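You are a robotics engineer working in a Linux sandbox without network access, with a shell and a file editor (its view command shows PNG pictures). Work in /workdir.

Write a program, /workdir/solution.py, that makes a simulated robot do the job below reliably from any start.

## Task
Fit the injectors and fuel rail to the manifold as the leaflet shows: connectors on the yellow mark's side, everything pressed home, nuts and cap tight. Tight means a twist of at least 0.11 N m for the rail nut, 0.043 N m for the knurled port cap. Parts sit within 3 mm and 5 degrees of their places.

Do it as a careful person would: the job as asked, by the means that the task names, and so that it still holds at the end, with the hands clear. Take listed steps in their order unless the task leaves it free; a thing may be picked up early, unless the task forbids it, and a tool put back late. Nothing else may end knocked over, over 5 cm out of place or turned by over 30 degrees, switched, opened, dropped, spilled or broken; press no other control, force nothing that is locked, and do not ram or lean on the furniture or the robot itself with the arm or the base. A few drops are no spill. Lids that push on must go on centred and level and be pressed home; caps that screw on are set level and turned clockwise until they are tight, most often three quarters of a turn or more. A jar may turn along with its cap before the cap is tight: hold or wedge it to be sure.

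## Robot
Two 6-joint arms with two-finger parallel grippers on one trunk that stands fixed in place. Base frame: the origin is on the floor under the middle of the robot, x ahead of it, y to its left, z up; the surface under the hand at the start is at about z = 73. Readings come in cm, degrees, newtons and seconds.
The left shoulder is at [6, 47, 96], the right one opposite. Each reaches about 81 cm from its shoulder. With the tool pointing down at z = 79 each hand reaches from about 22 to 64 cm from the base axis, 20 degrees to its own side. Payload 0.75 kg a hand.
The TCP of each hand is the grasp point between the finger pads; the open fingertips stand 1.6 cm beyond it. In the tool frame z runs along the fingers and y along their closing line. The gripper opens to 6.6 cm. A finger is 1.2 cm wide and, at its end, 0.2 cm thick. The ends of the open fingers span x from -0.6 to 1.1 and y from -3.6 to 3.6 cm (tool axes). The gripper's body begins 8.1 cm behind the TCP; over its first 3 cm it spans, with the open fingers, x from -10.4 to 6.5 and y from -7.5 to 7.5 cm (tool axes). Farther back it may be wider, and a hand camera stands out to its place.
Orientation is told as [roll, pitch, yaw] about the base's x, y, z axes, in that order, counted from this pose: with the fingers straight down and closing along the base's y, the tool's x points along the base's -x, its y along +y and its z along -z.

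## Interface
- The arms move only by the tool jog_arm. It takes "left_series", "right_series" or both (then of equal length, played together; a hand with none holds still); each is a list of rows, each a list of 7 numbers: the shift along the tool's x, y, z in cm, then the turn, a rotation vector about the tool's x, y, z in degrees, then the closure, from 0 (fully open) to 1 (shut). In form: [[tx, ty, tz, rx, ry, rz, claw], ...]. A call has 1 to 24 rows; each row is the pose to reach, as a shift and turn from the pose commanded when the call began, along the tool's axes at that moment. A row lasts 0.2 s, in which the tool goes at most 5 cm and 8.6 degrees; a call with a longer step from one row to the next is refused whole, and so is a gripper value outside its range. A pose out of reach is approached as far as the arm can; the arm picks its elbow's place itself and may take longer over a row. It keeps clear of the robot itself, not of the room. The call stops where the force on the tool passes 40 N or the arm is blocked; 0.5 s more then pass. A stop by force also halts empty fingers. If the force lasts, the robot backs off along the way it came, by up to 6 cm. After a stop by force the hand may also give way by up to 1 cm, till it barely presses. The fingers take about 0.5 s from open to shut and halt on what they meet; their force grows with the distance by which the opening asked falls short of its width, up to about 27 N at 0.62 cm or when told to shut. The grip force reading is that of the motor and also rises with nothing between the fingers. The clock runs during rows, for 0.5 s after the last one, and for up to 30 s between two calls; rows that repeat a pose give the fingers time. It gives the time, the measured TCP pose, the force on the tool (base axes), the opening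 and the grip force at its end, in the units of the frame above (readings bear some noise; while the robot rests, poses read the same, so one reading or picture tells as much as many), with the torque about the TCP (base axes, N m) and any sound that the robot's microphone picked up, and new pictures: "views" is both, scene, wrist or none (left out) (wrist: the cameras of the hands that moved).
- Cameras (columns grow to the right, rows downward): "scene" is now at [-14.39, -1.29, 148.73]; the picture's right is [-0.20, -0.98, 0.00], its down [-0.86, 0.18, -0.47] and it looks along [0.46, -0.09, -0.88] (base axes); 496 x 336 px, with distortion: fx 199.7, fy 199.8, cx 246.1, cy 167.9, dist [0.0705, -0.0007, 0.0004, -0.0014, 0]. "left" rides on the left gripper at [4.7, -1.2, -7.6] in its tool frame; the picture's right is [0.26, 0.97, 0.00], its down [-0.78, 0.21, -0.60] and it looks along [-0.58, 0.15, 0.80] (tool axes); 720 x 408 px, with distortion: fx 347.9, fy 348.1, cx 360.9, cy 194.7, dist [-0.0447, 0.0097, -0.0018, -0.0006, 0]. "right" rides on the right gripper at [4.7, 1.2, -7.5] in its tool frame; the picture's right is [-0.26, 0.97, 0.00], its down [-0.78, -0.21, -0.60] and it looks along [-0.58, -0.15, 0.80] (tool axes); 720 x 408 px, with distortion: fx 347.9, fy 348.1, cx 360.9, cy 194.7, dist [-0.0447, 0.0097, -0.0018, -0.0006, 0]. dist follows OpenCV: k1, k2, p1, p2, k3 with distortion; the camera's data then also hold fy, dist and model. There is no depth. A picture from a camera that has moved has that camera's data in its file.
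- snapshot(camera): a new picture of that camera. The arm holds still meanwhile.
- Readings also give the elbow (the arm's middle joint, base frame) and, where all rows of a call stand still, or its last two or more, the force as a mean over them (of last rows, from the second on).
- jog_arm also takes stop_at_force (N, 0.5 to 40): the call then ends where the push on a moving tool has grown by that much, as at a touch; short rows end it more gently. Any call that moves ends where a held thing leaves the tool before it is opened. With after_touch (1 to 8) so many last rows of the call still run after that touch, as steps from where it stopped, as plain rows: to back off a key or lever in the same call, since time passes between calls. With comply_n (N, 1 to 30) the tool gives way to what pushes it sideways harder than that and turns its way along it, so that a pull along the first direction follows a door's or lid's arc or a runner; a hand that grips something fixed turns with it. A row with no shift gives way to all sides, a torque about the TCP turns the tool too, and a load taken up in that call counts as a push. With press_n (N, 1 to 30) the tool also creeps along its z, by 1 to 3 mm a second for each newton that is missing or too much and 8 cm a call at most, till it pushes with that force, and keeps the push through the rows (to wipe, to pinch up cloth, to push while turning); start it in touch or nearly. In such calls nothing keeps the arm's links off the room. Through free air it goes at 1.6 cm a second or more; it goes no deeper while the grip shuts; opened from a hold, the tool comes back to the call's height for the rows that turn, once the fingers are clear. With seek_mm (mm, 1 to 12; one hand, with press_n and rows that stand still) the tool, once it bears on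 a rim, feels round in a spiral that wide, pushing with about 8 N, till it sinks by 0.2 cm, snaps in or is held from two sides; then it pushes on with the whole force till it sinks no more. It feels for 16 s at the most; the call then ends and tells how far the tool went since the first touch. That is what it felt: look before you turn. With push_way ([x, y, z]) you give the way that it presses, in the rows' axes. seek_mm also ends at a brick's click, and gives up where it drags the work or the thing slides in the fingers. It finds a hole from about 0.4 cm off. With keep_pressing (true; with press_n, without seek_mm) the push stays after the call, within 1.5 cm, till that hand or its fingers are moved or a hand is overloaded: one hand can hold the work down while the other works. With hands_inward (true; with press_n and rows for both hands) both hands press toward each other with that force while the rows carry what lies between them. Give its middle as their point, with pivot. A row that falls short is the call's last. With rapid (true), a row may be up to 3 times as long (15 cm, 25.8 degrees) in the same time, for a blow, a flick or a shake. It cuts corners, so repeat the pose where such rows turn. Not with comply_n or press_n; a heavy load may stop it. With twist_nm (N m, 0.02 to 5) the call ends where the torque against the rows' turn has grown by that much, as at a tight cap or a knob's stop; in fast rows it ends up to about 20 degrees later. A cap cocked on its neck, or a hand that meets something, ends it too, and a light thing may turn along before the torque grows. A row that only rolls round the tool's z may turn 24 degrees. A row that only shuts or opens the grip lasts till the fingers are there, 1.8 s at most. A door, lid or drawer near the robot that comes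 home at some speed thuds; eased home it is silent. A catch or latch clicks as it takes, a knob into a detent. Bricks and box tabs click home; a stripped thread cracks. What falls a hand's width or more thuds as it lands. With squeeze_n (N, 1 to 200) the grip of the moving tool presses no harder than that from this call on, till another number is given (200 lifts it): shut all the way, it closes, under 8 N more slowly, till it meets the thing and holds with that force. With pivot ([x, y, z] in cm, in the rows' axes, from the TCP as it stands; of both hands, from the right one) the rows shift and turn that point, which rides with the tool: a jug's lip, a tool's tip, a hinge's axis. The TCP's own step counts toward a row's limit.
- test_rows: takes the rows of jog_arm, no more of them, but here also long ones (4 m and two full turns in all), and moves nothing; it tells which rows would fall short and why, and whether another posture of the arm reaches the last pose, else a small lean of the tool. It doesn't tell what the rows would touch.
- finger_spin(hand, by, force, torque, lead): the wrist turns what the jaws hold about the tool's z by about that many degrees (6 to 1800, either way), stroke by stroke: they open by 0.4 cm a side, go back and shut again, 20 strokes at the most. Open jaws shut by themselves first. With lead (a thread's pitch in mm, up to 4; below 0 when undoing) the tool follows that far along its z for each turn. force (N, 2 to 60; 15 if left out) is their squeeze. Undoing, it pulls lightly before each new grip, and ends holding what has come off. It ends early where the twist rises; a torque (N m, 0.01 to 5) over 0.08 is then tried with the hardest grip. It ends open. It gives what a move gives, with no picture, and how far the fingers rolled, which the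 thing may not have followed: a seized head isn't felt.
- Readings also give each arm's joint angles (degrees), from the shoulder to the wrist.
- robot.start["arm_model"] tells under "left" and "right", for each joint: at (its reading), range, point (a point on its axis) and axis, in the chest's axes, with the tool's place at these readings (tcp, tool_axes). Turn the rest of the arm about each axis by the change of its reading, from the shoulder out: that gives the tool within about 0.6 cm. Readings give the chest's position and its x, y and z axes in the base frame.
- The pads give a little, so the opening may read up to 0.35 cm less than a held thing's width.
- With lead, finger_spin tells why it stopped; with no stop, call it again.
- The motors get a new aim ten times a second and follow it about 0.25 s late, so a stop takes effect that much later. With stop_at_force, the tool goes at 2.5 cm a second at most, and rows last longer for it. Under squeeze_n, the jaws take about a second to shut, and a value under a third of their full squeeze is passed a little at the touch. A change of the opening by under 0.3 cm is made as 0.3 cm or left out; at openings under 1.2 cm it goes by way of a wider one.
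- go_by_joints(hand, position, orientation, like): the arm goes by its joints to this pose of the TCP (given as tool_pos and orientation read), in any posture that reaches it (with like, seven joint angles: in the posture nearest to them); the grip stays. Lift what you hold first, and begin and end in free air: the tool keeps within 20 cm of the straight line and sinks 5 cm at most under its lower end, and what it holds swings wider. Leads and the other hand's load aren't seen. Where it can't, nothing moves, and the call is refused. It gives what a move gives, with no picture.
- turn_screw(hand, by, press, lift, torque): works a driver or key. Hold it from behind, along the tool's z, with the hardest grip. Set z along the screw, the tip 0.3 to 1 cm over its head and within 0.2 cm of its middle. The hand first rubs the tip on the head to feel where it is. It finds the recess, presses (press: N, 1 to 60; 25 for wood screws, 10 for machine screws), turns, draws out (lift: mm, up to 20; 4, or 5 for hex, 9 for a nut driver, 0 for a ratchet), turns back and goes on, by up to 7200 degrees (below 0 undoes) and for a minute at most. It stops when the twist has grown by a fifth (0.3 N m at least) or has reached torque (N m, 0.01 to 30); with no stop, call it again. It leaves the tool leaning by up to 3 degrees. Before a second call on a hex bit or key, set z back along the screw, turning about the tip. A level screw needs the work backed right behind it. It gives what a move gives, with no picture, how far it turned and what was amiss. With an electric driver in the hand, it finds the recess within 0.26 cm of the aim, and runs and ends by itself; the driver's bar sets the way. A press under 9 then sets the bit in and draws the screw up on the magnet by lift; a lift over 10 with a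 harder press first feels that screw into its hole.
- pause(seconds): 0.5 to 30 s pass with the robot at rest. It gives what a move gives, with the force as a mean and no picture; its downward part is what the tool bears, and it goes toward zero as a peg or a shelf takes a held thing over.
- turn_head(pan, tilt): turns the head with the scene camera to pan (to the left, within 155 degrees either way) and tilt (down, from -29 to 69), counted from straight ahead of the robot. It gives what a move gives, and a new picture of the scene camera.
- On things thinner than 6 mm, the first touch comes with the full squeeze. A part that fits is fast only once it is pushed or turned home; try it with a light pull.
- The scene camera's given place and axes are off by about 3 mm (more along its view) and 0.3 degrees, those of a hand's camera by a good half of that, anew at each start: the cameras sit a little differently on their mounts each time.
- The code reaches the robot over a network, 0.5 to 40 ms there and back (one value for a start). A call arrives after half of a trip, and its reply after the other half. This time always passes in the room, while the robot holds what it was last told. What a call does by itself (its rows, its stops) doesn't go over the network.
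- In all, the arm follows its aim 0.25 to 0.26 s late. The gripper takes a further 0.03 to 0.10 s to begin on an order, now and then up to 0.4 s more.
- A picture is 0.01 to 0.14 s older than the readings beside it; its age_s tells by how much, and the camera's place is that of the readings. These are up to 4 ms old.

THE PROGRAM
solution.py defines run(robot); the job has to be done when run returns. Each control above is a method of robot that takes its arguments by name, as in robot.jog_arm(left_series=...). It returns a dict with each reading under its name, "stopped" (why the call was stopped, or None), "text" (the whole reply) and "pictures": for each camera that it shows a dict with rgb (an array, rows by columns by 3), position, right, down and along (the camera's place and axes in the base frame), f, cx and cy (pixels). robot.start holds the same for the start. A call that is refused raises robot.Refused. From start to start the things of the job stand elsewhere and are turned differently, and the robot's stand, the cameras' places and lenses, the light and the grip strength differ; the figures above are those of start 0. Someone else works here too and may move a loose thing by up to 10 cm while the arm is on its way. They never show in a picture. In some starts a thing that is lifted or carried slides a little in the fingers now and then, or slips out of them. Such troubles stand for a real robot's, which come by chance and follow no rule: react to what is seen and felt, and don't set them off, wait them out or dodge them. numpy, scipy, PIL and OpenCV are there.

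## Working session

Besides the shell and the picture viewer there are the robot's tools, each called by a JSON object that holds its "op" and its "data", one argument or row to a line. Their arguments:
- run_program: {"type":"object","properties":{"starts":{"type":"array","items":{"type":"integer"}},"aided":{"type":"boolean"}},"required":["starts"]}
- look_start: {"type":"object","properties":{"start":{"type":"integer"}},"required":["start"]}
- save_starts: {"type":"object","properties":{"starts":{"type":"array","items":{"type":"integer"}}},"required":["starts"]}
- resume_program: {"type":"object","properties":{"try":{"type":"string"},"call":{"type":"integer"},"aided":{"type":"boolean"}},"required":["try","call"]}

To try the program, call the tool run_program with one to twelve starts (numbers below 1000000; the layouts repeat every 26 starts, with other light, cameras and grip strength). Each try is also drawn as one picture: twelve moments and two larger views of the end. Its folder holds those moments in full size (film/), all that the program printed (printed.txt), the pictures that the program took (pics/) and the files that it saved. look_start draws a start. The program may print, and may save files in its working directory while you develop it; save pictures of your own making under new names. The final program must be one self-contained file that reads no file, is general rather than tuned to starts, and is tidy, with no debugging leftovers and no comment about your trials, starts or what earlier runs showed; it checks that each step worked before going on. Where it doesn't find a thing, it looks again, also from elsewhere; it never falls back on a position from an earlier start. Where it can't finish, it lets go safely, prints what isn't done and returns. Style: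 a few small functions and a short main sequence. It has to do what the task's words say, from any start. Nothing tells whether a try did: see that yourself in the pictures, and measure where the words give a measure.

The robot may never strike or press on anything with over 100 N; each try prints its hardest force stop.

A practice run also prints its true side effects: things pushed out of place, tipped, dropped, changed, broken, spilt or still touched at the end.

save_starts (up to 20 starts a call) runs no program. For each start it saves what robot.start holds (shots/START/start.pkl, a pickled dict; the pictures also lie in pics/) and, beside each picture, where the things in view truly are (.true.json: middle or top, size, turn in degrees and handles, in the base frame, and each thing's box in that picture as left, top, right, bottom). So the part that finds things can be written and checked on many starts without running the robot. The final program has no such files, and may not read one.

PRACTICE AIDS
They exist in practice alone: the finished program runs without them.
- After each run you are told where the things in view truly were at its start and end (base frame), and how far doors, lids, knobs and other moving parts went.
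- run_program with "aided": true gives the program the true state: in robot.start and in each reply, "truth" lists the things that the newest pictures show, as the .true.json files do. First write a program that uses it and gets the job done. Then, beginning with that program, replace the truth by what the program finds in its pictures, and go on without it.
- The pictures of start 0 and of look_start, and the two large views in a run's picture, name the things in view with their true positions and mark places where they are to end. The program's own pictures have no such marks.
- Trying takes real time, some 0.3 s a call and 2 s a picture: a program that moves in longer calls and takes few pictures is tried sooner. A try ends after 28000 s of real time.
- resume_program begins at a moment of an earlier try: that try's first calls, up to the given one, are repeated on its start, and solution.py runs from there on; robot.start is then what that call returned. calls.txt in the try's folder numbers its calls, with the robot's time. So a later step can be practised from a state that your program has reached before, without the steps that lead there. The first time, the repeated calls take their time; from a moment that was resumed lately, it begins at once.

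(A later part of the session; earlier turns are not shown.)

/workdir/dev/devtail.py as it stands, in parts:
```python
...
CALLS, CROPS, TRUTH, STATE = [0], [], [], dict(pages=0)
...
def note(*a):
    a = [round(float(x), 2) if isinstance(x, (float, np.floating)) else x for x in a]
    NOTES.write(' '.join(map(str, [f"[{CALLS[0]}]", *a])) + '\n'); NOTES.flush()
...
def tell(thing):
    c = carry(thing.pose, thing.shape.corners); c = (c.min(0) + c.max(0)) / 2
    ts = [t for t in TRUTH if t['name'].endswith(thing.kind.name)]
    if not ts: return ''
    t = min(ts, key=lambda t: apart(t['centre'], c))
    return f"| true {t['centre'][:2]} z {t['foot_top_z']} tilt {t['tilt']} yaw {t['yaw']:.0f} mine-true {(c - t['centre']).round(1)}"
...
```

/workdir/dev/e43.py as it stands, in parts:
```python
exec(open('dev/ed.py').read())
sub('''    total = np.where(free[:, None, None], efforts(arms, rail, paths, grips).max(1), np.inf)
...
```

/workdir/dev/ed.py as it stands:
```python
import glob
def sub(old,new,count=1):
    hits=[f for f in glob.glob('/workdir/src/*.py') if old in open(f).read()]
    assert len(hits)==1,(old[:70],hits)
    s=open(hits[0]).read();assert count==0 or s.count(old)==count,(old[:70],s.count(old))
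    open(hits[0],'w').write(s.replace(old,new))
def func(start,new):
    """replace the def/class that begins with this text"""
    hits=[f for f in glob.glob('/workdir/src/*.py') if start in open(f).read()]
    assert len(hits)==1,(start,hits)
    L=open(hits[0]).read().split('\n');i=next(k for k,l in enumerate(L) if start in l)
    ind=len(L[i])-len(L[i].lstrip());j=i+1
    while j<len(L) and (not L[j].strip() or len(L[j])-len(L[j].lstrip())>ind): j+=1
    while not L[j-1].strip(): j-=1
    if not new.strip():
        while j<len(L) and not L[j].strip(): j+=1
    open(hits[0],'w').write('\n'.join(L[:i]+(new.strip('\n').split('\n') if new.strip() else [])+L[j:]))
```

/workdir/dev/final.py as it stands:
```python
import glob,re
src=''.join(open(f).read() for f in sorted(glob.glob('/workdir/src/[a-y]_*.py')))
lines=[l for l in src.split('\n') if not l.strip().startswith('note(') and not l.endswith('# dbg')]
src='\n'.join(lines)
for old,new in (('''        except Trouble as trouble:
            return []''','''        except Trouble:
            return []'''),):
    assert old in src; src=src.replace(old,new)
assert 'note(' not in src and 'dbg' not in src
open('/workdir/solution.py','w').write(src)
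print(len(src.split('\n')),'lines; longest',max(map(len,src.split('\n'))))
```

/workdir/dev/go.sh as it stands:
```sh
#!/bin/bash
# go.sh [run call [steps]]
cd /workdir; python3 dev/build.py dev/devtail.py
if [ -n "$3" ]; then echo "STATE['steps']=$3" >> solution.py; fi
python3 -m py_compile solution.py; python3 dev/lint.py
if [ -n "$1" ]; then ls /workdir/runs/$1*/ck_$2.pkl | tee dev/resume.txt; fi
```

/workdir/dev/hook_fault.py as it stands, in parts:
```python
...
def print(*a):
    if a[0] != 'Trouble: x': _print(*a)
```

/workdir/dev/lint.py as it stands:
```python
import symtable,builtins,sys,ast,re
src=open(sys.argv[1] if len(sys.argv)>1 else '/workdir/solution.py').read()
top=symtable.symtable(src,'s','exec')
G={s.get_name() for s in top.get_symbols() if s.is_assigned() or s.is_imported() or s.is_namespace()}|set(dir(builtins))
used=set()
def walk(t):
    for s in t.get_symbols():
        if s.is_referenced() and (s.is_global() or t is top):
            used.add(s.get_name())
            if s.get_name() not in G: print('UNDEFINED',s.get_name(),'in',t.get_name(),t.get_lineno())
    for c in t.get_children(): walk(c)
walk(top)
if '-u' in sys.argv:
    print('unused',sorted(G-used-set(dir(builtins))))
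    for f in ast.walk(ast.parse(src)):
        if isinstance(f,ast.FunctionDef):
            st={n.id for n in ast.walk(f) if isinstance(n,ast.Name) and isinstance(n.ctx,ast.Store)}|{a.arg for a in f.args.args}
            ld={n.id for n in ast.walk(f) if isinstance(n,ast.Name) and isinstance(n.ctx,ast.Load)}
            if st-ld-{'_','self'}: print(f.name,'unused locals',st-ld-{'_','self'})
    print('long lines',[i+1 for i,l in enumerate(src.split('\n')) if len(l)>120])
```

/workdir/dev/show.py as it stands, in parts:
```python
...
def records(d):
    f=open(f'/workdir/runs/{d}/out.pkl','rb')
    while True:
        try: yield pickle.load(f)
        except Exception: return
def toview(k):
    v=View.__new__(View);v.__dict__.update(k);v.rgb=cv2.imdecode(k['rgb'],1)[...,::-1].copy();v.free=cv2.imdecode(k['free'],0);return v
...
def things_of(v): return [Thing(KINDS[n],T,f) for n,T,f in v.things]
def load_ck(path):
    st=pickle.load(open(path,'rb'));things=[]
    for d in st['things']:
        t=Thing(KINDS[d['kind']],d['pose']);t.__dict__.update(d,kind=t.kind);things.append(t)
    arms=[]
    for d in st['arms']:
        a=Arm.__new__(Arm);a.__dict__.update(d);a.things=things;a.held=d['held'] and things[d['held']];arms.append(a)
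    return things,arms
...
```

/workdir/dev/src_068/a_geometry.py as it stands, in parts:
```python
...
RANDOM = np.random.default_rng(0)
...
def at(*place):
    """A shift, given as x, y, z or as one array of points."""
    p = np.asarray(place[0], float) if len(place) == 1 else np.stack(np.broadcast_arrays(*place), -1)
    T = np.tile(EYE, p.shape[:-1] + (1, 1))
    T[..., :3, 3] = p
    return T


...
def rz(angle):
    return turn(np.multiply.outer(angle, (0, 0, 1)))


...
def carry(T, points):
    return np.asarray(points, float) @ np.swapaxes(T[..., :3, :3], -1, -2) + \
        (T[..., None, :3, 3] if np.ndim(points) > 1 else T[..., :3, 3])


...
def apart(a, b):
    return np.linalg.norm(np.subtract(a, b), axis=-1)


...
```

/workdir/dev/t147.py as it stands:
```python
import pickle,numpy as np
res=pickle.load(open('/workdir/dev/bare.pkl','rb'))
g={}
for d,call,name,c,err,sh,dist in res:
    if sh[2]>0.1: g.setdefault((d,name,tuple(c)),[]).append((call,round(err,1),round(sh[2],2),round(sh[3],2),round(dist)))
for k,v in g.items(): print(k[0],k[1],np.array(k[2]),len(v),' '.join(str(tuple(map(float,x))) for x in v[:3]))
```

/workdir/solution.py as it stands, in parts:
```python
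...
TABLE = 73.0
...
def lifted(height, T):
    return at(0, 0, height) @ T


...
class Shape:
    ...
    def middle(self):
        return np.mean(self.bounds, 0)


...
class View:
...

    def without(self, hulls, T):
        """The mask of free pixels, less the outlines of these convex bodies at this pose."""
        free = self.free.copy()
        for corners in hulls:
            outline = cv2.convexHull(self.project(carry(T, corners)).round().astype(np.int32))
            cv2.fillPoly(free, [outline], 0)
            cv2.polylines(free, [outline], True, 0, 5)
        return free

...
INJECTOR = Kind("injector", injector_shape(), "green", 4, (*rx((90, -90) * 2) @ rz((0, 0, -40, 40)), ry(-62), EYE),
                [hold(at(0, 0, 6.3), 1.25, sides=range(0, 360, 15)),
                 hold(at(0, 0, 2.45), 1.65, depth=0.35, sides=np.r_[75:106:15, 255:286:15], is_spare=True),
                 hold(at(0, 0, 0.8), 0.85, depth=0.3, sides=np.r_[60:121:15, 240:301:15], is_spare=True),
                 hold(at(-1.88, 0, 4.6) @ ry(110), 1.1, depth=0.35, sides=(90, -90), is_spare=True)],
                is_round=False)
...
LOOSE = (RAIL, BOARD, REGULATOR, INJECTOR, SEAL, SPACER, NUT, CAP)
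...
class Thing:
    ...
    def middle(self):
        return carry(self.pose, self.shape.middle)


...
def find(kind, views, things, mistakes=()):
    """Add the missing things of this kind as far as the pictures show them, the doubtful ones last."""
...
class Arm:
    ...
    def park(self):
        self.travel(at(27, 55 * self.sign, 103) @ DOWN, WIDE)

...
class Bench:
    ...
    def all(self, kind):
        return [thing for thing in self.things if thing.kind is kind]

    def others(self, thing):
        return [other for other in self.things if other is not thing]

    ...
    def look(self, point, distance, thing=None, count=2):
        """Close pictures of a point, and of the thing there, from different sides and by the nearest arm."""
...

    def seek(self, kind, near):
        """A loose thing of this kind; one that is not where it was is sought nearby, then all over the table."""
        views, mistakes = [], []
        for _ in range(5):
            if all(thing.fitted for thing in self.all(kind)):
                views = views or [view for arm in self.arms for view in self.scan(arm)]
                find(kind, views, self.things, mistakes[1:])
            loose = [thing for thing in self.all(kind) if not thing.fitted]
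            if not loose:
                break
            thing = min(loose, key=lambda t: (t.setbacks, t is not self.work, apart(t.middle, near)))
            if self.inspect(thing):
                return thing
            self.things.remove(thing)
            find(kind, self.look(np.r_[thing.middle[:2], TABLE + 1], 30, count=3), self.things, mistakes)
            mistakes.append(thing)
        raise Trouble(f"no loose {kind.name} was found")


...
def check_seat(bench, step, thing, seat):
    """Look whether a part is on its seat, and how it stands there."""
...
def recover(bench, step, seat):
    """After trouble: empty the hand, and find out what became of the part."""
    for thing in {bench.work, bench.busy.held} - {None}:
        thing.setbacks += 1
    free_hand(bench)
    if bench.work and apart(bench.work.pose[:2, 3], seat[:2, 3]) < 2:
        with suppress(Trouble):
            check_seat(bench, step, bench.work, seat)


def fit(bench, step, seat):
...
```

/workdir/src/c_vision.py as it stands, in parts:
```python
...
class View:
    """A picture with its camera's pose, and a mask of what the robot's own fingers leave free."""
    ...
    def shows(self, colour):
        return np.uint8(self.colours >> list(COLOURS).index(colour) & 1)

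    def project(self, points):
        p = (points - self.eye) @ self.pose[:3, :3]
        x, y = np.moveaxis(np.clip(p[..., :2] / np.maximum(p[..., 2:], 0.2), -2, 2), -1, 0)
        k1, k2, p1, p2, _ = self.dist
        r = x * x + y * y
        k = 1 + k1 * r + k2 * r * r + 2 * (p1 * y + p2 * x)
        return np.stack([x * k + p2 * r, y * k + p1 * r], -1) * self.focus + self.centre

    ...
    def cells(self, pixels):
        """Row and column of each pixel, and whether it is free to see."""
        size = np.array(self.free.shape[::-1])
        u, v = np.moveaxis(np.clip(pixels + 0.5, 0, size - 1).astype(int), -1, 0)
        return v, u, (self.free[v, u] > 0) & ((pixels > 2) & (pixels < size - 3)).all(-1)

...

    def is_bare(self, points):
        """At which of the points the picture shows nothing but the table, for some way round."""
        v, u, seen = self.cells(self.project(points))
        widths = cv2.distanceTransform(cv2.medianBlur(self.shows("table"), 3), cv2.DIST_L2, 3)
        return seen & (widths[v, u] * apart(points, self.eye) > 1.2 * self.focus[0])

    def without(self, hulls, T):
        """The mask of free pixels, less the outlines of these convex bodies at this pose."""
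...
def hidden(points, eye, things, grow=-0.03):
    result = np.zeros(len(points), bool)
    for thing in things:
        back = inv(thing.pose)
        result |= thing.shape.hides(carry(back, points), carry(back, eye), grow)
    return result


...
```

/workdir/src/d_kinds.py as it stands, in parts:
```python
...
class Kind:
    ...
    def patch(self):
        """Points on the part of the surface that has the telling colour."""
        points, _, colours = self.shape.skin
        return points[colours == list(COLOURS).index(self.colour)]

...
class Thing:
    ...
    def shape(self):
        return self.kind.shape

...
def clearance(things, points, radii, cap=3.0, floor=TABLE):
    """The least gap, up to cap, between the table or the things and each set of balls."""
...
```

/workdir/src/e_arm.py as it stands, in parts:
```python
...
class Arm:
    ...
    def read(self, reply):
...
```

```bash
cd /workdir; cat > dev/t146.py <<'EOF'
exec(open('/workdir/dev/show.py').read().split("if __name__")[0])
import glob,os
from multiprocessing import Pool
cv2.setNumThreads(1)
def bare(view,thing,others):
    points=carry(thing.pose,thing.kind.patch[:80])
    v,u,seen=view.cells(view.project(points))
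    if not seen.any(): return 0*seen
    lacks=np.pad((view.free>view.shows(thing.kind.colour))[1:-1,1:-1],1)
    D=cv2.distanceTransform(np.uint8(lacks),cv2.DIST_L2,3)
    r=seen*D[v,u]*apart(points,view.eye)/view.focus[0]
    return r*~hidden(points,view.eye,others,0.3) if r.max()>0.3 else r
def one(d):
    out=[]
    for t,k in records(d):
        if t!='view' or k['held'] or k['width']<6 or len(k['things'])<8: continue
        v=toview(k); al=things_of(v); ts=[t for t in al if not t.fitted]
        for t in ts:
            b=bare(v,t,[o for o in al if o is not t])
            c=carry(t.pose,t.shape.corners); c=(c.min(0)+c.max(0))/2
            tr=[apart(x['centre'],c) for x in v.truth if x['name'].endswith(t.kind.name)]
            if b.max()>0: out.append((d,v.call,t.kind.name,c.round(1),min(tr,default=99),[(b>x).mean() for x in (0.3,0.5,0.8,1.2)],apart(c,v.eye)))
    return out
ds=[os.path.basename(os.path.dirname(p)) for a in sys.argv[1:] for p in sorted(glob.glob('/workdir/runs/0'+a+'*/out.pkl'))]
with Pool(2) as p: res=sum(p.map(one,ds),[])
pickle.dump(res,open('/workdir/dev/bare.pkl','wb'))
print(len(ds),len(res))
EOF
time python3 dev/t146.py 56 66 69 70 42;  python3 dev/t147.py | cut -c1-170
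```

```text
26 5910
056_start201 cap [ 42.5 -25.7  73.7] 6 (197.0, 1.2, 0.31, 0.11, 39.0) (261.0, 1.2, 0.14, 0.0, 30.0) (396.0, 1.2, 0.12, 0.0, 35.0)
056_start201 injector [40.7 20.3 73.8] 2 (271.0, 1.0, 0.29, 0.19, 35.0) (465.0, 1.0, 0.24, 0.14, 30.0)
056_start201 rail [ 33.5 -14.6  75.3] 3 (299.0, 0.6, 0.59, 0.5, 33.0) (396.0, 0.6, 0.19, 0.12, 25.0) (872.0, 0.6, 0.34, 0.28, 36.0)
056_start201 injector [69.2 19.9 73.8] 3 (552.0, 0.4, 0.18, 0.06, 44.0) (575.0, 0.4, 0.2, 0.12, 41.0) (634.0, 0.4, 0.19, 0.14, 45.0)
056_start201 nut [ 62.3 -15.4  73.6] 1 (1111.0, 1.1, 0.11, 0.0, 37.0)
056_start201 nut [ 63.3 -17.2  73.6] 2 (1136.0, 1.5, 0.21, 0.0, 20.0) (1139.0, 1.5, 0.16, 0.0, 20.0)
056_start207 injector [65.2 26.  73.7] 4 (154.0, 0.5, 0.18, 0.04, 51.0) (212.0, 0.5, 0.34, 0.14, 42.0) (493.0, 0.5, 0.2, 0.06, 45.0)
056_start207 injector [44.4 35.8 73.8] 2 (212.0, 1.5, 0.14, 0.06, 45.0) (441.0, 1.5, 0.29, 0.1, 70.0)
056_start207 rail [ 43.8 -32.1  75. ] 7 (282.0, 1.1, 0.54, 0.45, 39.0) (448.0, 1.1, 0.35, 0.25, 62.0) (589.0, 1.1, 0.18, 0.15, 41.0)
056_start207 cap [ 50.8 -36.2  73.7] 5 (282.0, 0.5, 0.46, 0.34, 44.0) (346.0, 0.5, 0.39, 0.08, 31.0) (589.0, 0.5, 0.14, 0.0, 45.0)
056_start207 injector [46.2 17.1 73.8] 1 (441.0, 0.8, 0.15, 0.02, 52.0)
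056_start207 nut [ 36.6 -27.1  73.5] 1 (785.0, 0.5, 0.16, 0.05, 31.0)
056_start207 nut [ 66.4 -29.9  73.5] 1 (800.0, 0.3, 0.11, 0.02, 28.0)
056_start207 cap [39.5 -8.9 74. ] 2 (1537.0, 1.3, 0.26, 0.0, 16.0) (1540.0, 1.3, 0.11, 0.0, 15.0)
056_start212 injector [42.1 43.7 73.7] 6 (148.0, 1.8, 0.24, 0.12, 37.0) (392.0, 1.8, 0.45, 0.36, 63.0) (564.0, 1.8, 0.19, 0.05, 57.0)
056_start212 injector [37.1 26.8 73.8] 1 (148.0, 0.9, 0.11, 0.05, 22.0)
056_start212 seal [71.5 20.5 73.5] 2 (174.0, 8.5, 1.0, 1.0, 15.0) (178.0, 8.5, 1.0, 1.0, 15.0)
056_start212 rail [32.7  5.  75.3] 2 (257.0, 2.3, 0.16, 0.02, 49.0) (399.0, 2.3, 0.11, 0.05, 42.0)
056_start212 injector [48.3 10.1 75.6] 2 (319.0, 1.1, 0.26, 0.19, 16.0) (499.0, 1.1, 0.18, 0.1, 17.0)
056_start212 cap [ 35.6 -36.4  73.8] 5 (491.0, 1.0, 0.15, 0.0, 33.0) (807.0, 1.0, 0.11, 0.0, 24.0) (810.0, 1.0, 0.29, 0.04, 27.0)
056_start212 regulator [58.  24.3 75.1] 12 (502.0, 1.7, 0.16, 0.04, 32.0) (505.0, 1.7, 0.14, 0.01, 39.0) (567.0, 1.7, 0.16, 0.04, 43.0)
056_start212 injector [48.3 10.  75.4] 1 (514.0, 1.0, 0.18, 0.14, 17.0)
056_start213 injector [56.9 27.7 73.9] 4 (184.0, 1.0, 0.24, 0.09, 34.0) (254.0, 1.0, 0.2, 0.1, 41.0) (427.0, 1.0, 0.3, 0.21, 50.0)
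056_start213 cap [ 68.3 -24.5  73.7] 3 (257.0, 0.6, 0.24, 0.02, 35.0) (957.0, 0.6, 0.34, 0.02, 48.0) (964.0, 0.6, 0.11, 0.0, 20.0)
056_start213 rail [ 43.1 -18.   75.4] 3 (543.0, 0.2, 0.19, 0.15, 41.0) (787.0, 0.2, 0.12, 0.02, 40.0) (957.0, 0.2, 0.18, 0.11, 44.0)
056_start213 nut [ 63.2 -23.4  73.5] 1 (901.0, 99.0, 0.15, 0.0, 40.0)
056_start214 injector [68.4 18.3 73.7] 2 (280.0, 0.8, 0.15, 0.05, 44.0) (349.0, 0.8, 0.39, 0.25, 32.0)
056_start214 nut [ 38.3 -35.5  73.4] 3 (734.0, 0.5, 0.12, 0.02, 33.0) (826.0, 0.5, 0.14, 0.0, 30.0) (845.0, 0.5, 0.15, 0.0, 29.0)
056_start214 cap [ 54.8 -21.4  73.7] 1 (1431.0, 1.1, 0.26, 0.09, 20.0)
056_start215 injector [30.6 25.5 73.9] 1 (208.0, 1.3, 0.11, 0.02, 34.0)
056_start215 injector [44.9 35.9 73.9] 2 (344.0, 1.4, 0.19, 0.12, 60.0) (583.0, 1.4, 0.19, 0.06, 55.0)
056_start215 cap [ 40.7 -28.5  73.7] 3 (566.0, 0.7, 0.24, 0.0, 37.0) (580.0, 0.7, 0.22, 0.08, 34.0) (668.0, 0.7, 0.14, 0.0, 33.0)
056_start216 rail [28.1 -9.  75.3] 4 (138.0, 1.1, 0.32, 0.21, 49.0) (144.0, 1.1, 0.32, 0.29, 32.0) (216.0, 1.1, 0.45, 0.29, 50.0)
056_start216 injector [38.7 -0.8 73.8] 4 (138.0, 0.5, 0.11, 0.0, 37.0) (144.0, 0.5, 0.15, 0.06, 26.0) (378.0, 0.5, 0.34, 0.16, 36.0)
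056_start216 nut [ 28.1 -35.3  73.5] 3 (138.0, 0.5, 0.21, 0.0, 71.0) (216.0, 0.5, 0.16, 0.0, 73.0) (378.0, 0.5, 0.28, 0.0, 72.0)
056_start216 seal [58.7 11.  73.5] 2 (204.0, 7.2, 1.0, 1.0, 15.0) (207.0, 7.2, 1.0, 1.0, 15.0)
056_start216 nut [ 27.4 -31.   73.5] 1 (216.0, 0.5, 0.11, 0.0, 69.0)
056_start216 cap [ 38.8 -56.1  73.7] 8 (371.0, 0.8, 0.42, 0.14, 40.0) (467.0, 0.8, 0.14, 0.0, 28.0) (554.0, 0.8, 0.46, 0.38, 57.0)
056_start216 injector [ 58.4 -42.2  73.8] 2 (827.0, 0.7, 0.68, 0.49, 18.0) (830.0, 0.7, 0.41, 0.08, 18.0)
056_start217 injector [53.5  8.8 73.8] 2 (132.0, 0.7, 0.15, 0.06, 21.0) (370.0, 0.7, 0.24, 0.08, 24.0)
056_start217 rail [ 42.5 -10.2  75.3] 5 (370.0, 0.6, 0.16, 0.06, 43.0) (534.0, 0.6, 0.11, 0.06, 35.0) (576.0, 0.6, 0.11, 0.05, 35.0)
056_start217 nut [ 41.8 -37.7  73.5] 1 (370.0, 0.7, 0.25, 0.25, 70.0)
056_start217 injector [73.8 28.3 73.7] 1 (465.0, 1.2, 0.12, 0.06, 42.0)
056_start217 injector [69.6 36.9 73.8] 1 (579.0, 0.8, 0.11, 0.05, 31.0)
056_start217 cap [ 57.5 -27.2  73.7] 1 (1425.0, 0.7, 0.26, 0.01, 29.0)
056_start218 rail [38.8 -1.8 75.3] 2 (540.0, 0.7, 0.14, 0.04, 55.0) (794.0, 0.7, 0.34, 0.25, 62.0)
056_start218 cap [ 31.2 -16.4  73.7] 3 (575.0, 0.5, 0.39, 0.12, 39.0) (1416.0, 0.5, 0.21, 0.05, 35.0) (1453.0, 0.5, 0.16, 0.0, 33.0)
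056_start218 nut [ 34.6 -22.1  73.5] 1 (794.0, 0.5, 0.12, 0.12, 83.0)
056_start219 injector [37.  15.7 73.9] 2 (284.0, 0.3, 0.18, 0.05, 39.0) (426.0, 0.3, 0.11, 0.05, 22.0)
056_start219 injector [54.9  1.8 73.8] 1 (496.0, 0.6, 0.11, 0.01, 18.0)
056_start219 cap [ 57.4 -35.3  73.7] 3 (703.0, 0.6, 0.21, 0.02, 44.0) (793.0, 0.6, 0.12, 0.0, 37.0) (1023.0, 0.6, 0.45, 0.31, 53.0)
056_start219 rail [ 29.5 -13.6  75.3] 1 (739.0, 0.5, 0.12, 0.0, 41.0)
056_start220 injector [41.4  5.3 73.8] 2 (132.0, 1.4, 0.25, 0.16, 25.0) (257.0, 1.4, 0.12, 0.05, 39.0)
056_start220 rail [ 28.5 -33.6  75.4] 1 (193.0, 1.1, 0.2, 0.15, 35.0)
056_start220 seal [37.5  7.8 82.1] 4 (320.0, 10.5, 0.28, 0.05, 14.0) (323.0, 10.5, 0.29, 0.15, 10.0) (388.0, 18.0, 1.0, 1.0, 15.0)
056_start220 cap [ 49.5 -56.5  73.7] 8 (384.0, 0.3, 0.25, 0.0, 40.0) (497.0, 0.3, 0.11, 0.0, 33.0) (788.0, 0.3, 0.25, 0.05, 40.0)
056_start220 nut [ 57.5 -25.7  73.4] 3 (678.0, 0.5, 0.11, 0.02, 27.0) (700.0, 0.5, 0.11, 0.02, 28.0) (1008.0, 0.5, 0.2, 0.01, 32.0)
056_start223 rail [43.7 -2.8 75.4] 1 (120.0, 0.3, 0.18, 0.1, 30.0)
066_start240 cap [ 56.5 -21.   73.7] 2 (154.0, 1.3, 0.24, 0.01, 20.0) (157.0, 1.3, 0.11, 0.0, 20.0)
066_start240 seal [32.8 21.2 73.5] 2 (399.0, 6.6, 1.0, 1.0, 15.0) (402.0, 6.6, 1.0, 1.0, 15.0)
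066_start240 rail [ 34.9 -10.   75.3] 1 (411.0, 1.0, 0.18, 0.11, 50.0)
069_start251 rail [23.  -3.8 75.2] 2 (279.0, 0.5, 0.54, 0.48, 61.0) (521.0, 0.5, 0.11, 0.04, 64.0)
069_start251 injector [31.2 -2.7 74.5] 1 (279.0, 1.4, 0.18, 0.0, 59.0)
069_start251 injector [56.7 27.5 73.8] 1 (460.0, 0.7, 0.11, 0.02, 51.0)
069_start251 nut [ 34.5 -37.6  73.5] 1 (521.0, 0.6, 0.2, 0.2, 91.0)
070_start251 rail [23.  -3.8 75.2] 2 (558.0, 8.4, 0.39, 0.35, 29.0) (561.0, 8.4, 0.21, 0.19, 26.0)
042_start100 cap [ 58.9 -17.8  73.7] 10 (282.0, 0.4, 0.14, 0.0, 48.0) (514.0, 0.4, 0.19, 0.09, 34.0) (517.0, 0.4, 0.3, 0.08, 41.0)
042_start100 rail [29.7 -4.1 75.3] 1 (543.0, 0.2, 0.11, 0.0, 54.0)
042_start100 nut [ 53.3 -24.3  73.7] 1 (714.0, 0.4, 0.11, 0.0, 81.0)
042_start102 injector [30.6 18.2 73.9] 2 (144.0, 2.0, 0.14, 0.06, 34.0) (269.0, 2.0, 0.25, 0.14, 36.0)
042_start102 injector [37.3  7.  73.8] 3 (206.0, 1.0, 0.18, 0.05, 48.0) (269.0, 1.0, 0.2, 0.06, 37.0) (284.0, 1.0, 0.24, 0.11, 36.0)
042_start102 cap [ 40.9 -58.7  73.8] 13 (262.0, 5.0, 0.46, 0.19, 50.0) (373.0, 5.0, 0.38, 0.08, 42.0) (557.0, 5.0, 0.16, 0.06, 42.0)
042_start102 seal [56.2 23.8 73.4] 2 (266.0, 7.9, 1.0, 1.0, 15.0) (269.0, 7.9, 1.0, 1.0, 15.0)
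042_start102 injector [61.6 -5.1 73.8] 2 (269.0, 0.4, 0.25, 0.08, 38.0) (278.0, 0.4, 0.14, 0.06, 50.0)
042_start102 injector [39.4 18.9 73.8] 2 (269.0, 1.9, 0.12, 0.06, 29.0) (284.0, 1.9, 0.2, 0.11, 30.0)
042_start102 nut [ 54.3 -26.4  73.5] 2 (616.0, 2.5, 0.12, 0.0, 34.0) (629.0, 2.5, 0.15, 0.0, 36.0)
042_start103 injector [65.1 25.6 73.7] 3 (216.0, 0.9, 0.39, 0.21, 42.0) (524.0, 0.9, 0.19, 0.06, 45.0) (546.0, 0.9, 0.19, 0.06, 44.0)
042_start103 injector [44.2 35.2 73.8] 1 (216.0, 1.4, 0.15, 0.08, 45.0)
042_start103 seal [51.8 15.4 73.5] 2 (221.0, 6.2, 1.0, 1.0, 15.0) (224.0, 6.2, 1.0, 1.0, 15.0)
042_start103 rail [ 44.3 -33.5  75.2] 5 (230.0, 0.5, 0.36, 0.19, 73.0) (302.0, 0.5, 0.39, 0.32, 40.0) (379.0, 0.5, 0.36, 0.21, 80.0)
042_start103 cap [ 51.3 -36.7  73.7] 11 (302.0, 0.5, 0.36, 0.0, 44.0) (371.0, 0.5, 0.41, 0.22, 32.0) (468.0, 0.5, 0.12, 0.0, 27.0)
042_start103 nut [ 37.  -27.7  73.5] 2 (379.0, 0.5, 0.2, 0.0, 76.0) (812.0, 0.5, 0.12, 0.0, 29.0)
042_start103 injector [ 50.5 -22.2  84. ] 4 (812.0, 9.3, 1.0, 1.0, 16.0) (815.0, 9.3, 1.0, 0.98, 17.0) (818.0, 9.3, 1.0, 1.0, 18.0)
042_start103 regulator [41.8  6.7 78.5] 2 (1566.0, 5.0, 0.48, 0.35, 18.0) (1569.0, 5.0, 0.56, 0.48, 18.0)
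042_start79 injector [62.6 20.4 73.8] 2 (282.0, 0.2, 0.11, 0.06, 18.0) (285.0, 0.2, 0.14, 0.06, 24.0)
042_start79 injector [63.2  9.3 73.7] 1 (285.0, 0.7, 0.28, 0.18, 34.0)
042_start79 injector [68.9 29.2 73.7] 7 (486.0, 0.5, 0.12, 0.06, 51.0) (523.0, 0.5, 0.19, 0.12, 46.0) (575.0, 0.5, 0.11, 0.06, 53.0)
042_start79 regulator [45.4 45.4 75.1] 9 (575.0, 1.4, 0.31, 0.12, 61.0) (602.0, 1.4, 0.36, 0.19, 21.0) (605.0, 1.4, 0.29, 0.21, 21.0)
042_start79 cap [ 46.2 -18.6  73.7] 1 (784.0, 0.3, 0.11, 0.0, 27.0)
042_start79 nut [ 48.  -30.8  73.5] 1 (857.0, 0.3, 0.18, 0.02, 34.0)
042_start80 injector [35.9 18.1 73.9] 2 (143.0, 0.3, 0.11, 0.01, 49.0) (371.0, 0.3, 0.21, 0.09, 38.0)
042_start80 nut [ 33.2 -38.8  73.5] 1 (305.0, 0.2, 0.36, 0.15, 59.0)
042_start80 regulator [ 47.1 -42.7  75.1] 1 (480.0, 0.1, 0.55, 0.39, 72.0)
042_start81 seal [35.  -5.  73.5] 6 (162.0, 6.2, 1.0, 1.0, 18.0) (221.0, 6.2, 1.0, 1.0, 21.0) (287.0, 6.2, 1.0, 1.0, 23.0)
042_start81 rail [ 26.8 -15.6  75.3] 1 (232.0, 0.3, 0.16, 0.08, 36.0)
042_start81 injector [65.4 32.9 73.8] 3 (290.0, 1.0, 0.26, 0.15, 63.0) (397.0, 1.0, 0.22, 0.11, 74.0) (645.0, 1.0, 0.26, 0.16, 60.0)
042_start81 injector [41.7 24.1 73.8] 1 (294.0, 0.4, 0.14, 0.06, 22.0)
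042_start81 nut [ 35.3 -12.7  73.5] 2 (746.0, 0.6, 0.14, 0.0, 28.0) (858.0, 0.6, 0.12, 0.0, 30.0)
042_start81 nut [ 38.4 -38.   73.5] 1 (1068.0, 0.7, 0.22, 0.04, 43.0)
042_start82 injector [36.6 26.6 73.8] 1 (146.0, 0.8, 0.12, 0.06, 22.0)
042_start82 injector [41.6 43.5 73.8] 7 (146.0, 1.3, 0.25, 0.15, 37.0) (246.0, 1.3, 0.15, 0.06, 28.0) (370.0, 1.3, 0.52, 0.36, 63.0)
042_start82 injector [47.8  9.9 75.6] 5 (240.0, 0.9, 0.28, 0.28, 24.0) (299.0, 0.9, 0.2, 0.11, 20.0) (477.0, 0.9, 0.19, 0.09, 17.0)
042_start82 cap [ 35.1 -36.8  73.7] 2 (302.0, 0.5, 0.22, 0.0, 53.0) (469.0, 0.5, 0.29, 0.01, 33.0)
042_start82 injector [55.7 43.  73.8] 3 (308.0, 0.7, 0.19, 0.08, 27.0) (546.0, 0.7, 0.11, 0.0, 56.0) (564.0, 0.7, 0.12, 0.0, 56.0)
042_start82 rail [32.1  4.8 75.3] 1 (377.0, 1.8, 0.2, 0.12, 42.0)
042_start82 nut [ 41.8 -41.3  73.5] 1 (486.0, 0.6, 0.11, 0.11, 76.0)
042_start82 nut [ 28.9 -27.7  73.5] 2 (772.0, 0.5, 0.41, 0.05, 88.0) (1015.0, 0.5, 0.21, 0.02, 44.0)
042_start83 injector [57.2 27.8 73.8] 4 (186.0, 1.1, 0.25, 0.14, 34.0) (256.0, 1.1, 0.22, 0.1, 41.0) (429.0, 1.1, 0.2, 0.09, 50.0)
042_start83 cap [ 68.9 -24.4  73.7] 9 (259.0, 1.1, 0.45, 0.15, 35.0) (549.0, 1.1, 0.45, 0.0, 47.0) (683.0, 1.1, 0.28, 0.04, 40.0)
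042_start83 injector [46.7 30.3 73.9] 1 (371.0, 1.0, 0.12, 0.06, 36.0)
042_start83 rail [ 43.7 -18.1  75.2] 4 (549.0, 0.5, 0.26, 0.14, 43.0) (569.0, 0.5, 0.24, 0.19, 40.0) (844.0, 0.5, 0.31, 0.19, 46.0)
042_start83 injector [46.1 39.3 73.8] 2 (575.0, 1.9, 0.11, 0.0, 26.0) (663.0, 1.9, 0.24, 0.06, 62.0)
042_start83 nut [ 63.8 -23.4  73.4] 1 (961.0, 1.1, 0.18, 0.0, 29.0)
042_start83 nut [ 51.4 -42.6  73.6] 1 (1514.0, 9.3, 1.0, 1.0, 15.0)
042_start85 injector [44.8 35.7 73.8] 4 (341.0, 1.4, 0.31, 0.21, 60.0) (500.0, 1.4, 0.11, 0.06, 46.0) (589.0, 1.4, 0.16, 0.08, 55.0)
042_start85 rail [ 30.7 -23.2  75.3] 1 (375.0, 0.4, 0.11, 0.05, 29.0)
042_start85 injector [33.9  3.2 81.9] 6 (745.0, 7.1, 1.0, 1.0, 27.0) (748.0, 7.1, 1.0, 1.0, 34.0) (766.0, 7.1, 1.0, 1.0, 28.0)
042_start85 cap [ 40.8 -28.7  73.8] 1 (818.0, 0.6, 0.22, 0.0, 28.0)
042_start91 rail [ 30.7 -24.4  75.3] 3 (394.0, 0.9, 0.18, 0.09, 61.0) (426.0, 0.9, 0.59, 0.5, 37.0) (751.0, 0.9, 0.32, 0.15, 70.0)
042_start91 injector [42.4  9.2 74.5] 1 (394.0, 1.3, 1.0, 0.94, 28.0)
042_start91 cap [ 36.3 -50.   73.7] 2 (487.0, 1.0, 0.11, 0.0, 27.0) (721.0, 1.0, 0.11, 0.01, 33.0)
042_start91 injector [38.  12.1 73.8] 2 (673.0, 0.7, 0.21, 0.02, 18.0) (676.0, 0.7, 0.25, 0.06, 18.0)
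042_start91 board [49.   4.6 74.2] 2 (1170.0, 3.1, 0.11, 0.1, 37.0) (1504.0, 3.1, 0.11, 0.1, 34.0)
042_start99 injector [41.6 34.6 73.7] 1 (224.0, 2.2, 0.11, 0.0, 24.0)
042_start99 injector [62.4 39.6 73.7] 4 (227.0, 1.3, 0.3, 0.19, 32.0) (529.0, 1.3, 0.32, 0.18, 42.0) (594.0, 1.3, 0.21, 0.14, 51.0)
042_start99 rail [37.4  4.3 75.3] 2 (299.0, 1.9, 0.31, 0.18, 34.0) (686.0, 1.9, 0.19, 0.04, 52.0)
042_start99 injector [66.8 31.7 73.8] 2 (657.0, 1.8, 0.22, 0.1, 53.0) (679.0, 1.8, 0.21, 0.09, 53.0)
042_start99 nut [ 45.1 -36.3  73.6] 1 (1020.0, 1.2, 0.16, 0.01, 33.0)
real	0m36.128s
user	0m59.395s
sys	0m6.566s
```

```bash
cd /workdir; ls runs/069_start251/pics | grep scene; cat runs/069_start251/pics/003_scene.json; echo; cat > dev/t149.py <<'EOF'
exec(open('/workdir/dev/show.py').read().split("if __name__")[0])
import glob,os,json,collections
def bare(view,points,med,tol):
    v,u,seen=view.cells(view.project(points))
    m=view.shows("table"); m=cv2.medianBlur(m,3) if med else m
    D=cv2.distanceTransform(m,cv2.DIST_L2,3)
    return (seen&(D[v,u]*apart(points,view.eye)>tol*view.focus[0])).mean(-1)
R=collections.defaultdict(list)
opts=[(0,1.2),(0,1.5),(1,1.2),(1,1.5)]
for d in sorted(glob.glob('/workdir/runs/0[456]*/')):
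    cks=sorted(glob.glob(d+'ck_*.pkl'),key=lambda f:int(f.split('ck_')[1][:-4]))
    f=d+'pics/003_scene.json'
    if not cks or not os.path.exists(f) or '068' in d: continue
    c=json.load(open(f)); c['rgb']=cv2.imread(f[:-4]+'png')[...,::-1].copy(); c.setdefault('f',c.get('fx'))
    view=View(c); things,arms=load_ck(cks[0])
    for t in things:
        if t.fitted: continue
        a=RANDOM.uniform(0,360,12); T=at(rz(a)[:,:3,0]*RANDOM.uniform(5,10,(12,1)))@t.pose
        P=carry(T,t.shape.probes); ok=(clearance([o for o in things if o is not t],P,np.zeros(1),floor=-99)>0.3)&(P[...,0].min(1)>20)
        R[t.kind.name].append((d[-13:],[bare(view,carry(t.pose,t.shape.probes),*o) for o in opts],[bare(view,P[ok],*o) for o in opts]))
for k,L in R.items():
    print(k,len(L),*[f"| FA {np.mean([l[1][i]>0.15 for l in L]):.3f} hit {np.mean(np.concatenate([l[2][i] for l in L])>0.15):.2f}" for i in range(len(opts))])
    print('    ',[(l[0],round(l[1][0],2)) for l in L if l[1][0]>0.15][:5])
EOF
python3 dev/t149.py
```

```text
000_scene.json
000_scene.png
004_scene.json
004_scene.png
cat: runs/069_start251/pics/003_scene.json: No such file or directory
```

```bash
cd /workdir; cat runs/069_start251/pics/004_scene.json; echo; sed -i "s#f=d+'pics/003_scene.json'#f=([x for x in sorted(glob.glob(d+'pics/00[1-9]_scene.json'))]+['none'])[0]#" dev/t149.py; python3 dev/t149.py
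```

```text
{"position": [-13.01, 0.0, 150.2], "right": [0.0005, -1.0, 0.0], "down": [-0.7668, -0.0004, -0.6419], "along": [0.6419, 0.0003, -0.7668], "f": 254.8, "cx": 246.1, "cy": 167.9, "fy": 255.0, "dist": [0.0705, -0.0007, 0.0004, -0.0014, 0], "model": "radial", "age_s": 0.031}
rail 62 | FA 0.016 hit 0.93 | FA 0.000 hit 0.87 | FA 0.016 hit 0.94 | FA 0.016 hit 0.89
     [('042_start102/', np.float64(0.2))]
board 62 | FA 0.000 hit 0.94 | FA 0.000 hit 0.87 | FA 0.000 hit 0.94 | FA 0.000 hit 0.87
     []
regulator 62 | FA 0.000 hit 0.97 | FA 0.000 hit 0.95 | FA 0.000 hit 0.97 | FA 0.000 hit 0.95
     []
injector 248 | FA 0.077 hit 0.98 | FA 0.012 hit 0.96 | FA 0.109 hit 0.98 | FA 0.024 hit 0.96
     [('/041_start69/', np.float64(0.24)), ('042_start102/', np.float64(0.19)), ('042_start102/', np.float64(0.21)), ('042_start102/', np.float64(0.18)), ('042_start103/', np.float64(0.16))]
seal 247 | FA 0.000 hit 0.88 | FA 0.000 hit 0.84 | FA 0.000 hit 0.89 | FA 0.000 hit 0.84
     []
spacer 124 | FA 0.008 hit 0.94 | FA 0.008 hit 0.91 | FA 0.024 hit 0.94 | FA 0.008 hit 0.91
     [('042_start102/', np.float64(0.71))]
nut 124 | FA 0.008 hit 0.91 | FA 0.008 hit 0.89 | FA 0.065 hit 0.91 | FA 0.065 hit 0.89
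     [('042_start102/', np.float64(1.0))]
cap 62 | FA 0.435 hit 0.89 | FA 0.306 hit 0.86 | FA 0.726 hit 0.90 | FA 0.694 hit 0.87
     [('/041_start54/', np.float64(0.25)), ('/041_start59/', np.float64(1.0)), ('/041_start60/', np.float64(0.18)), ('/041_start63/', np.float64(1.0)), ('/041_start64/', np.float64(0.18))]
```

```bash
cd /workdir; cp dev/src_068/* src/; cat > /tmp/e4.py <<'EOF'
exec(open('dev/ed.py').read())
sub('''    def without(self, hulls, T):''','''    def is_bare(self, points):
        """At which of the points the picture shows nothing but the table, for some way round."""
        v, u, seen = self.cells(self.project(points))
        widths = cv2.distanceTransform(self.shows("table"), cv2.DIST_L2, 3)
        return seen & (widths[v, u] * apart(points, self.eye) > 1.5 * self.focus[0])

    def without(self, hulls, T):''')
sub('''    def seek(self, kind, near):
        """A loose thing of this kind; one that is not where it was is sought nearby, then all over the table."""
''','''    def trace(self, thing, mistakes=()):
        """Look for a loose thing round the place that it has left."""
        self.things.remove(thing)
        find(thing.kind, self.look(np.r_[thing.middle[:2], TABLE + 1], 30, count=3), self.things, mistakes)

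    def keep_track(self):
        """See with the head's camera whether one of the bigger things has been moved, and trace it."""
        view = View(self.robot.snapshot(camera="scene")["pictures"]["scene"])
        for thing in self.others(self.work):
            is_gone = view.is_bare(carry(thing.pose, thing.shape.probes)).mean() > 0.15
            if is_gone and thing.kind.size > 5 and not thing.fitted:
                note("TRACE", thing.kind.name, thing.middle, tell(thing))
                self.trace(thing)
                note("traced", self.things[-1].kind.name, tell(self.things[-1]))

    def seek(self, kind, near):
        """A loose thing of this kind; one that is not where it was is sought nearby, then all over the table."""
        self.keep_track()
''')
sub('''            self.things.remove(thing)
            find(kind, self.look(np.r_[thing.middle[:2], TABLE + 1], 30, count=3), self.things, mistakes)
''','''            self.trace(thing, mistakes)
''')
sub('''        with suppress(Trouble):
            check_seat(bench, step, bench.work, seat)
''','''        with suppress(Trouble):
            return check_seat(bench, step, bench.work, seat)
    bench.busy.park()       # out of the head camera's view
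''')
EOF
python3 /tmp/e4.py; diff -r dev/src_068 src | grep -c '^[<>]'; python3 - <<'EOF'
exec(open('/workdir/dev/show.py').read().split("if __name__")[0])
print([(k.name,round(k.size,1)) for k in LOOSE])
EOF
dev/go.sh 068_start251 418 4; cat >> solution.py <<'EOF'
_restore = restore
def restore(b, robot):
    _restore(b, robot)
    for a in b.arms: a.aim = lifted(0.5, a.read_pose)
    STATE.update(trouble=True, work=min(b.all(INJECTOR), key=lambda t: apart(t.middle, (32, -3, 74))))
EOF
```

```text
28
[('rail', np.float64(34.3)), ('board', np.float64(25.2)), ('regulator', np.float64(7.8)), ('injector', np.float64(8.1)), ('seal', np.float64(2.8)), ('spacer', np.float64(3.6)), ('nut', np.float64(2.8)), ('cap', np.float64(2.6))]
/workdir/runs/068_start251/ck_418.pkl
```

{"op": "resume_program", "data": {
  "try": "068_start251",
  "call": 418,
  "aided": true
}}

```text
start 251: the program ran to its end; ended at 1274 s after 477 calls; force stops 0; side effects: none; picture: runs/071_start251/film.png
truly, at the start (base frame, cm): orange injector seal middle [53.6, 12.5, 73.5], turned -17.0 degrees; orange injector seal middle [24.9, 50.3, 73.5], turned 141.0 degrees; orange injector seal middle [32.4, 23.7, 73.5], turned 93.0 degrees; orange injector seal middle [37.0, 44.5, 73.5], turned -155.0 degrees; rail spacer middle [55.0, -11.7, 74.2], turned -96.0 degrees; rail spacer middle [40.2, -24.7, 74.2], turned 26.0 degrees; red fuel rail middle [23.5, -3.8, 75.3], turned 87.0 degrees; tested injector middle [57.4, 27.3, 73.9], turned -103.0 degrees; tested injector middle [48.8, 51.8, 73.9], turned 123.0 degrees; tested injector middle [28.5, 33.7, 73.9], turned 62.0 degrees; tested injector middle [32.5, -3.1, 74.2], turned 162.0 degrees; rail nut middle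 [42.5, -33.7, 73.5], turned -7.0 degrees; rail nut middle [35.1, -37.6, 73.5], turned -28.0 degrees; pressure regulator middle [35.6, 23.1, 75.1], turned 4.0 degrees; knurled port cap middle [39.7, -18.1, 73.8], turned 140.0 degrees; drilled board middle [43.0, 32.5, 74.2], turned -90.0 degrees
truly, at the end (base frame, cm): orange injector seal middle [36.5, 12.0, 77.4], turned -110.0 degrees; orange injector seal middle [36.5, 4.0, 77.3], turned -76.0 degrees; rail spacer middle [55.0, -11.7, 74.2], turned -96.0 degrees; rail spacer middle [40.2, -24.7, 74.2], turned 26.0 degrees; red fuel rail middle [50.6, -38.3, 75.3], turned 110.0 degrees; tested injector middle [35.5, -4.0, 79.6], turned -88.0 degrees; tested injector middle [35.5, -12.0, 79.6], turned -90.0 degrees; tested injector middle [35.5, 4.0, 79.6], turned -92.0 degrees; tested injector middle [35.5, 12.0, 79.6], turned -90.0 degrees; rail nut middle [42.5, -33.7, 73.5], turned -7.0 degrees; rail nut middle [35.1, -37.6, 73.5], turned -28.0 degrees; pressure regulator middle [36.0, 23.0, 75.1], turned -1.0 degrees; knurled port cap middle [39.7, -18.1, 73.8], turned 140.0 degrees; drilled board middle [43.0, 32.5, 74.2], turned -90.0 degrees; leaflet middle [71.7, 1.4, 86.3], turned -82.0 degrees
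Trouble: resumed
    ~~~~~~~^^^^^^^^^^^^^^^^^^^^^^^^
  File "solution.py", line 2229, in persist
    if STATE['count'] >= STATE.get('skip', 0) + STATE.get('steps', 99): raise SystemError('enough')
                                                                        ^^^^^^^^^^^^^^^^^^^^^^^^^^^
SystemError: enough
```

```bash
cd /workdir; cp dev/final_068.py solution.py; grep "plan \|TROUBLE\|  !\|drag\|DONE\|TRACE\|traced\|find\|inspect" runs/071_start251/notes.txt | grep -v "plan stroke" | cut -c1-190 | head -70
```

```text
[420] TROUBLE resumed
[422] TRACE rail [22.78 -3.69 75.22] | true [27.5, -10.8] z [73.0, 77.7] tilt 0 yaw 91 mine-true [-4.5  7.  -0.1]
[431] find rail missing 0 [0.55]
[431] traced rail | true [27.5, -10.8] z [73.0, 77.7] tilt 0 yaw 91 mine-true [-0.7  0.2  0. ]
[438] inspect injector [0.41] [53.24 26.21 73.77] 90.65 | true [57.4, 27.3] z [73.0, 74.7] tilt 90 yaw -103 mine-true [-0.7  0.2 -0.2]
[438] plan injector left relay cost 0.02 5.01 pitch 97.5 top False hold w0.85s0.0
[468] inspect injector [0.47] [50.8  23.94 73.74] 90.48 | true [50.4, 27.1] z [73.0, 74.7] tilt 90 yaw -16 mine-true [-0.8  0.3 -0.2]
[468] plan injector left direct cost 1.26 1.54 pitch 37.5 top True hold w1.25s0.0
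[531]    ! jog_arm heard: snap
[539] DONE injector | true [35.5, -4.0] z [76.1, 83.1] tilt 0 yaw -88 mine-true [-0.6  0.1 -0. ]
[546] inspect injector [0.44] [31.19 34.35 73.75] 90.04 | true [28.5, 33.7] z [73.0, 74.7] tilt 90 yaw 62 mine-true [-0.8  0.4 -0.1]
[546] plan injector left relay cost 0.0 4.74 pitch 90.0 top True hold w0.85s0.0
[576] inspect injector [0.42] [32.17 40.42 73.88] 89.85 | true [33.0, 36.6] z [73.0, 74.7] tilt 90 yaw 143 mine-true [-1.4  0.5 -0. ]
[576] plan injector left direct cost 0.31 1.3 pitch 45.0 top True hold w1.25s0.0
[636]    ! jog_arm heard: snap
[644] DONE injector | true [35.5, 4.0] z [76.1, 83.1] tilt 0 yaw -92 mine-true [-0.6  0.1 -0. ]
[651] inspect injector [0.45] [49.17 55.64 73.67] 90.01 | true [48.8, 51.8] z [73.0, 74.7] tilt 90 yaw 123 mine-true [-1.8  1.1 -0.2]
[651] plan injector left direct cost 1.22 1.73 pitch 52.5 top True hold w1.25s0.0
[742]    ! jog_arm heard: snap
[750] DONE injector | true [35.5, -12.0] z [76.1, 83.1] tilt 0 yaw -90 mine-true [-0.6  0.1 -0. ]
[757] inspect injector [0.22 0.22 0.2 ] [30.93 -0.04 73.74] 88.2 | true [32.4, -3.6] z [72.8, 75.6] tilt 90 yaw 178 mine-true [-0.6  0.1  0.1]
[763] inspect rail [0.57] [28.92 -9.8  72.89] 0.8 | true [27.5, -10.8] z [73.0, 77.7] tilt 0 yaw 91 mine-true [-0.6  0.1 -0.1]
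[763] plan rail right relay cost 0.23 3.81 pitch 15.0 top False hold w2.20s0.0
[789] plan injector left relay cost 0.54 4.67 pitch 90.0 top False hold w0.85s0.0
[824] inspect injector [0.48] [52.17 20.92 73.73] 90.01 | true [50.7, 23.4] z [73.0, 74.7] tilt 90 yaw 5 mine-true [-0.6  0.7 -0.2]
[824] plan injector left direct cost 1.04 1.33 pitch 52.5 top True hold w1.25s0.0
[887]    ! jog_arm heard: snap
[895] DONE injector | true [35.5, 12.0] z [76.1, 83.1] tilt 0 yaw -90 mine-true [-0.7  0.1 -0. ]
```

```bash
cd /workdir; python3 dev/final.py && python3 dev/lint.py; cp -r src dev/src_072; cp solution.py dev/final_072.py; df -h /workdir | tail -1
```

```text
2094 lines; longest 120
/dev/vda        252G   19G   63G  24% /
```

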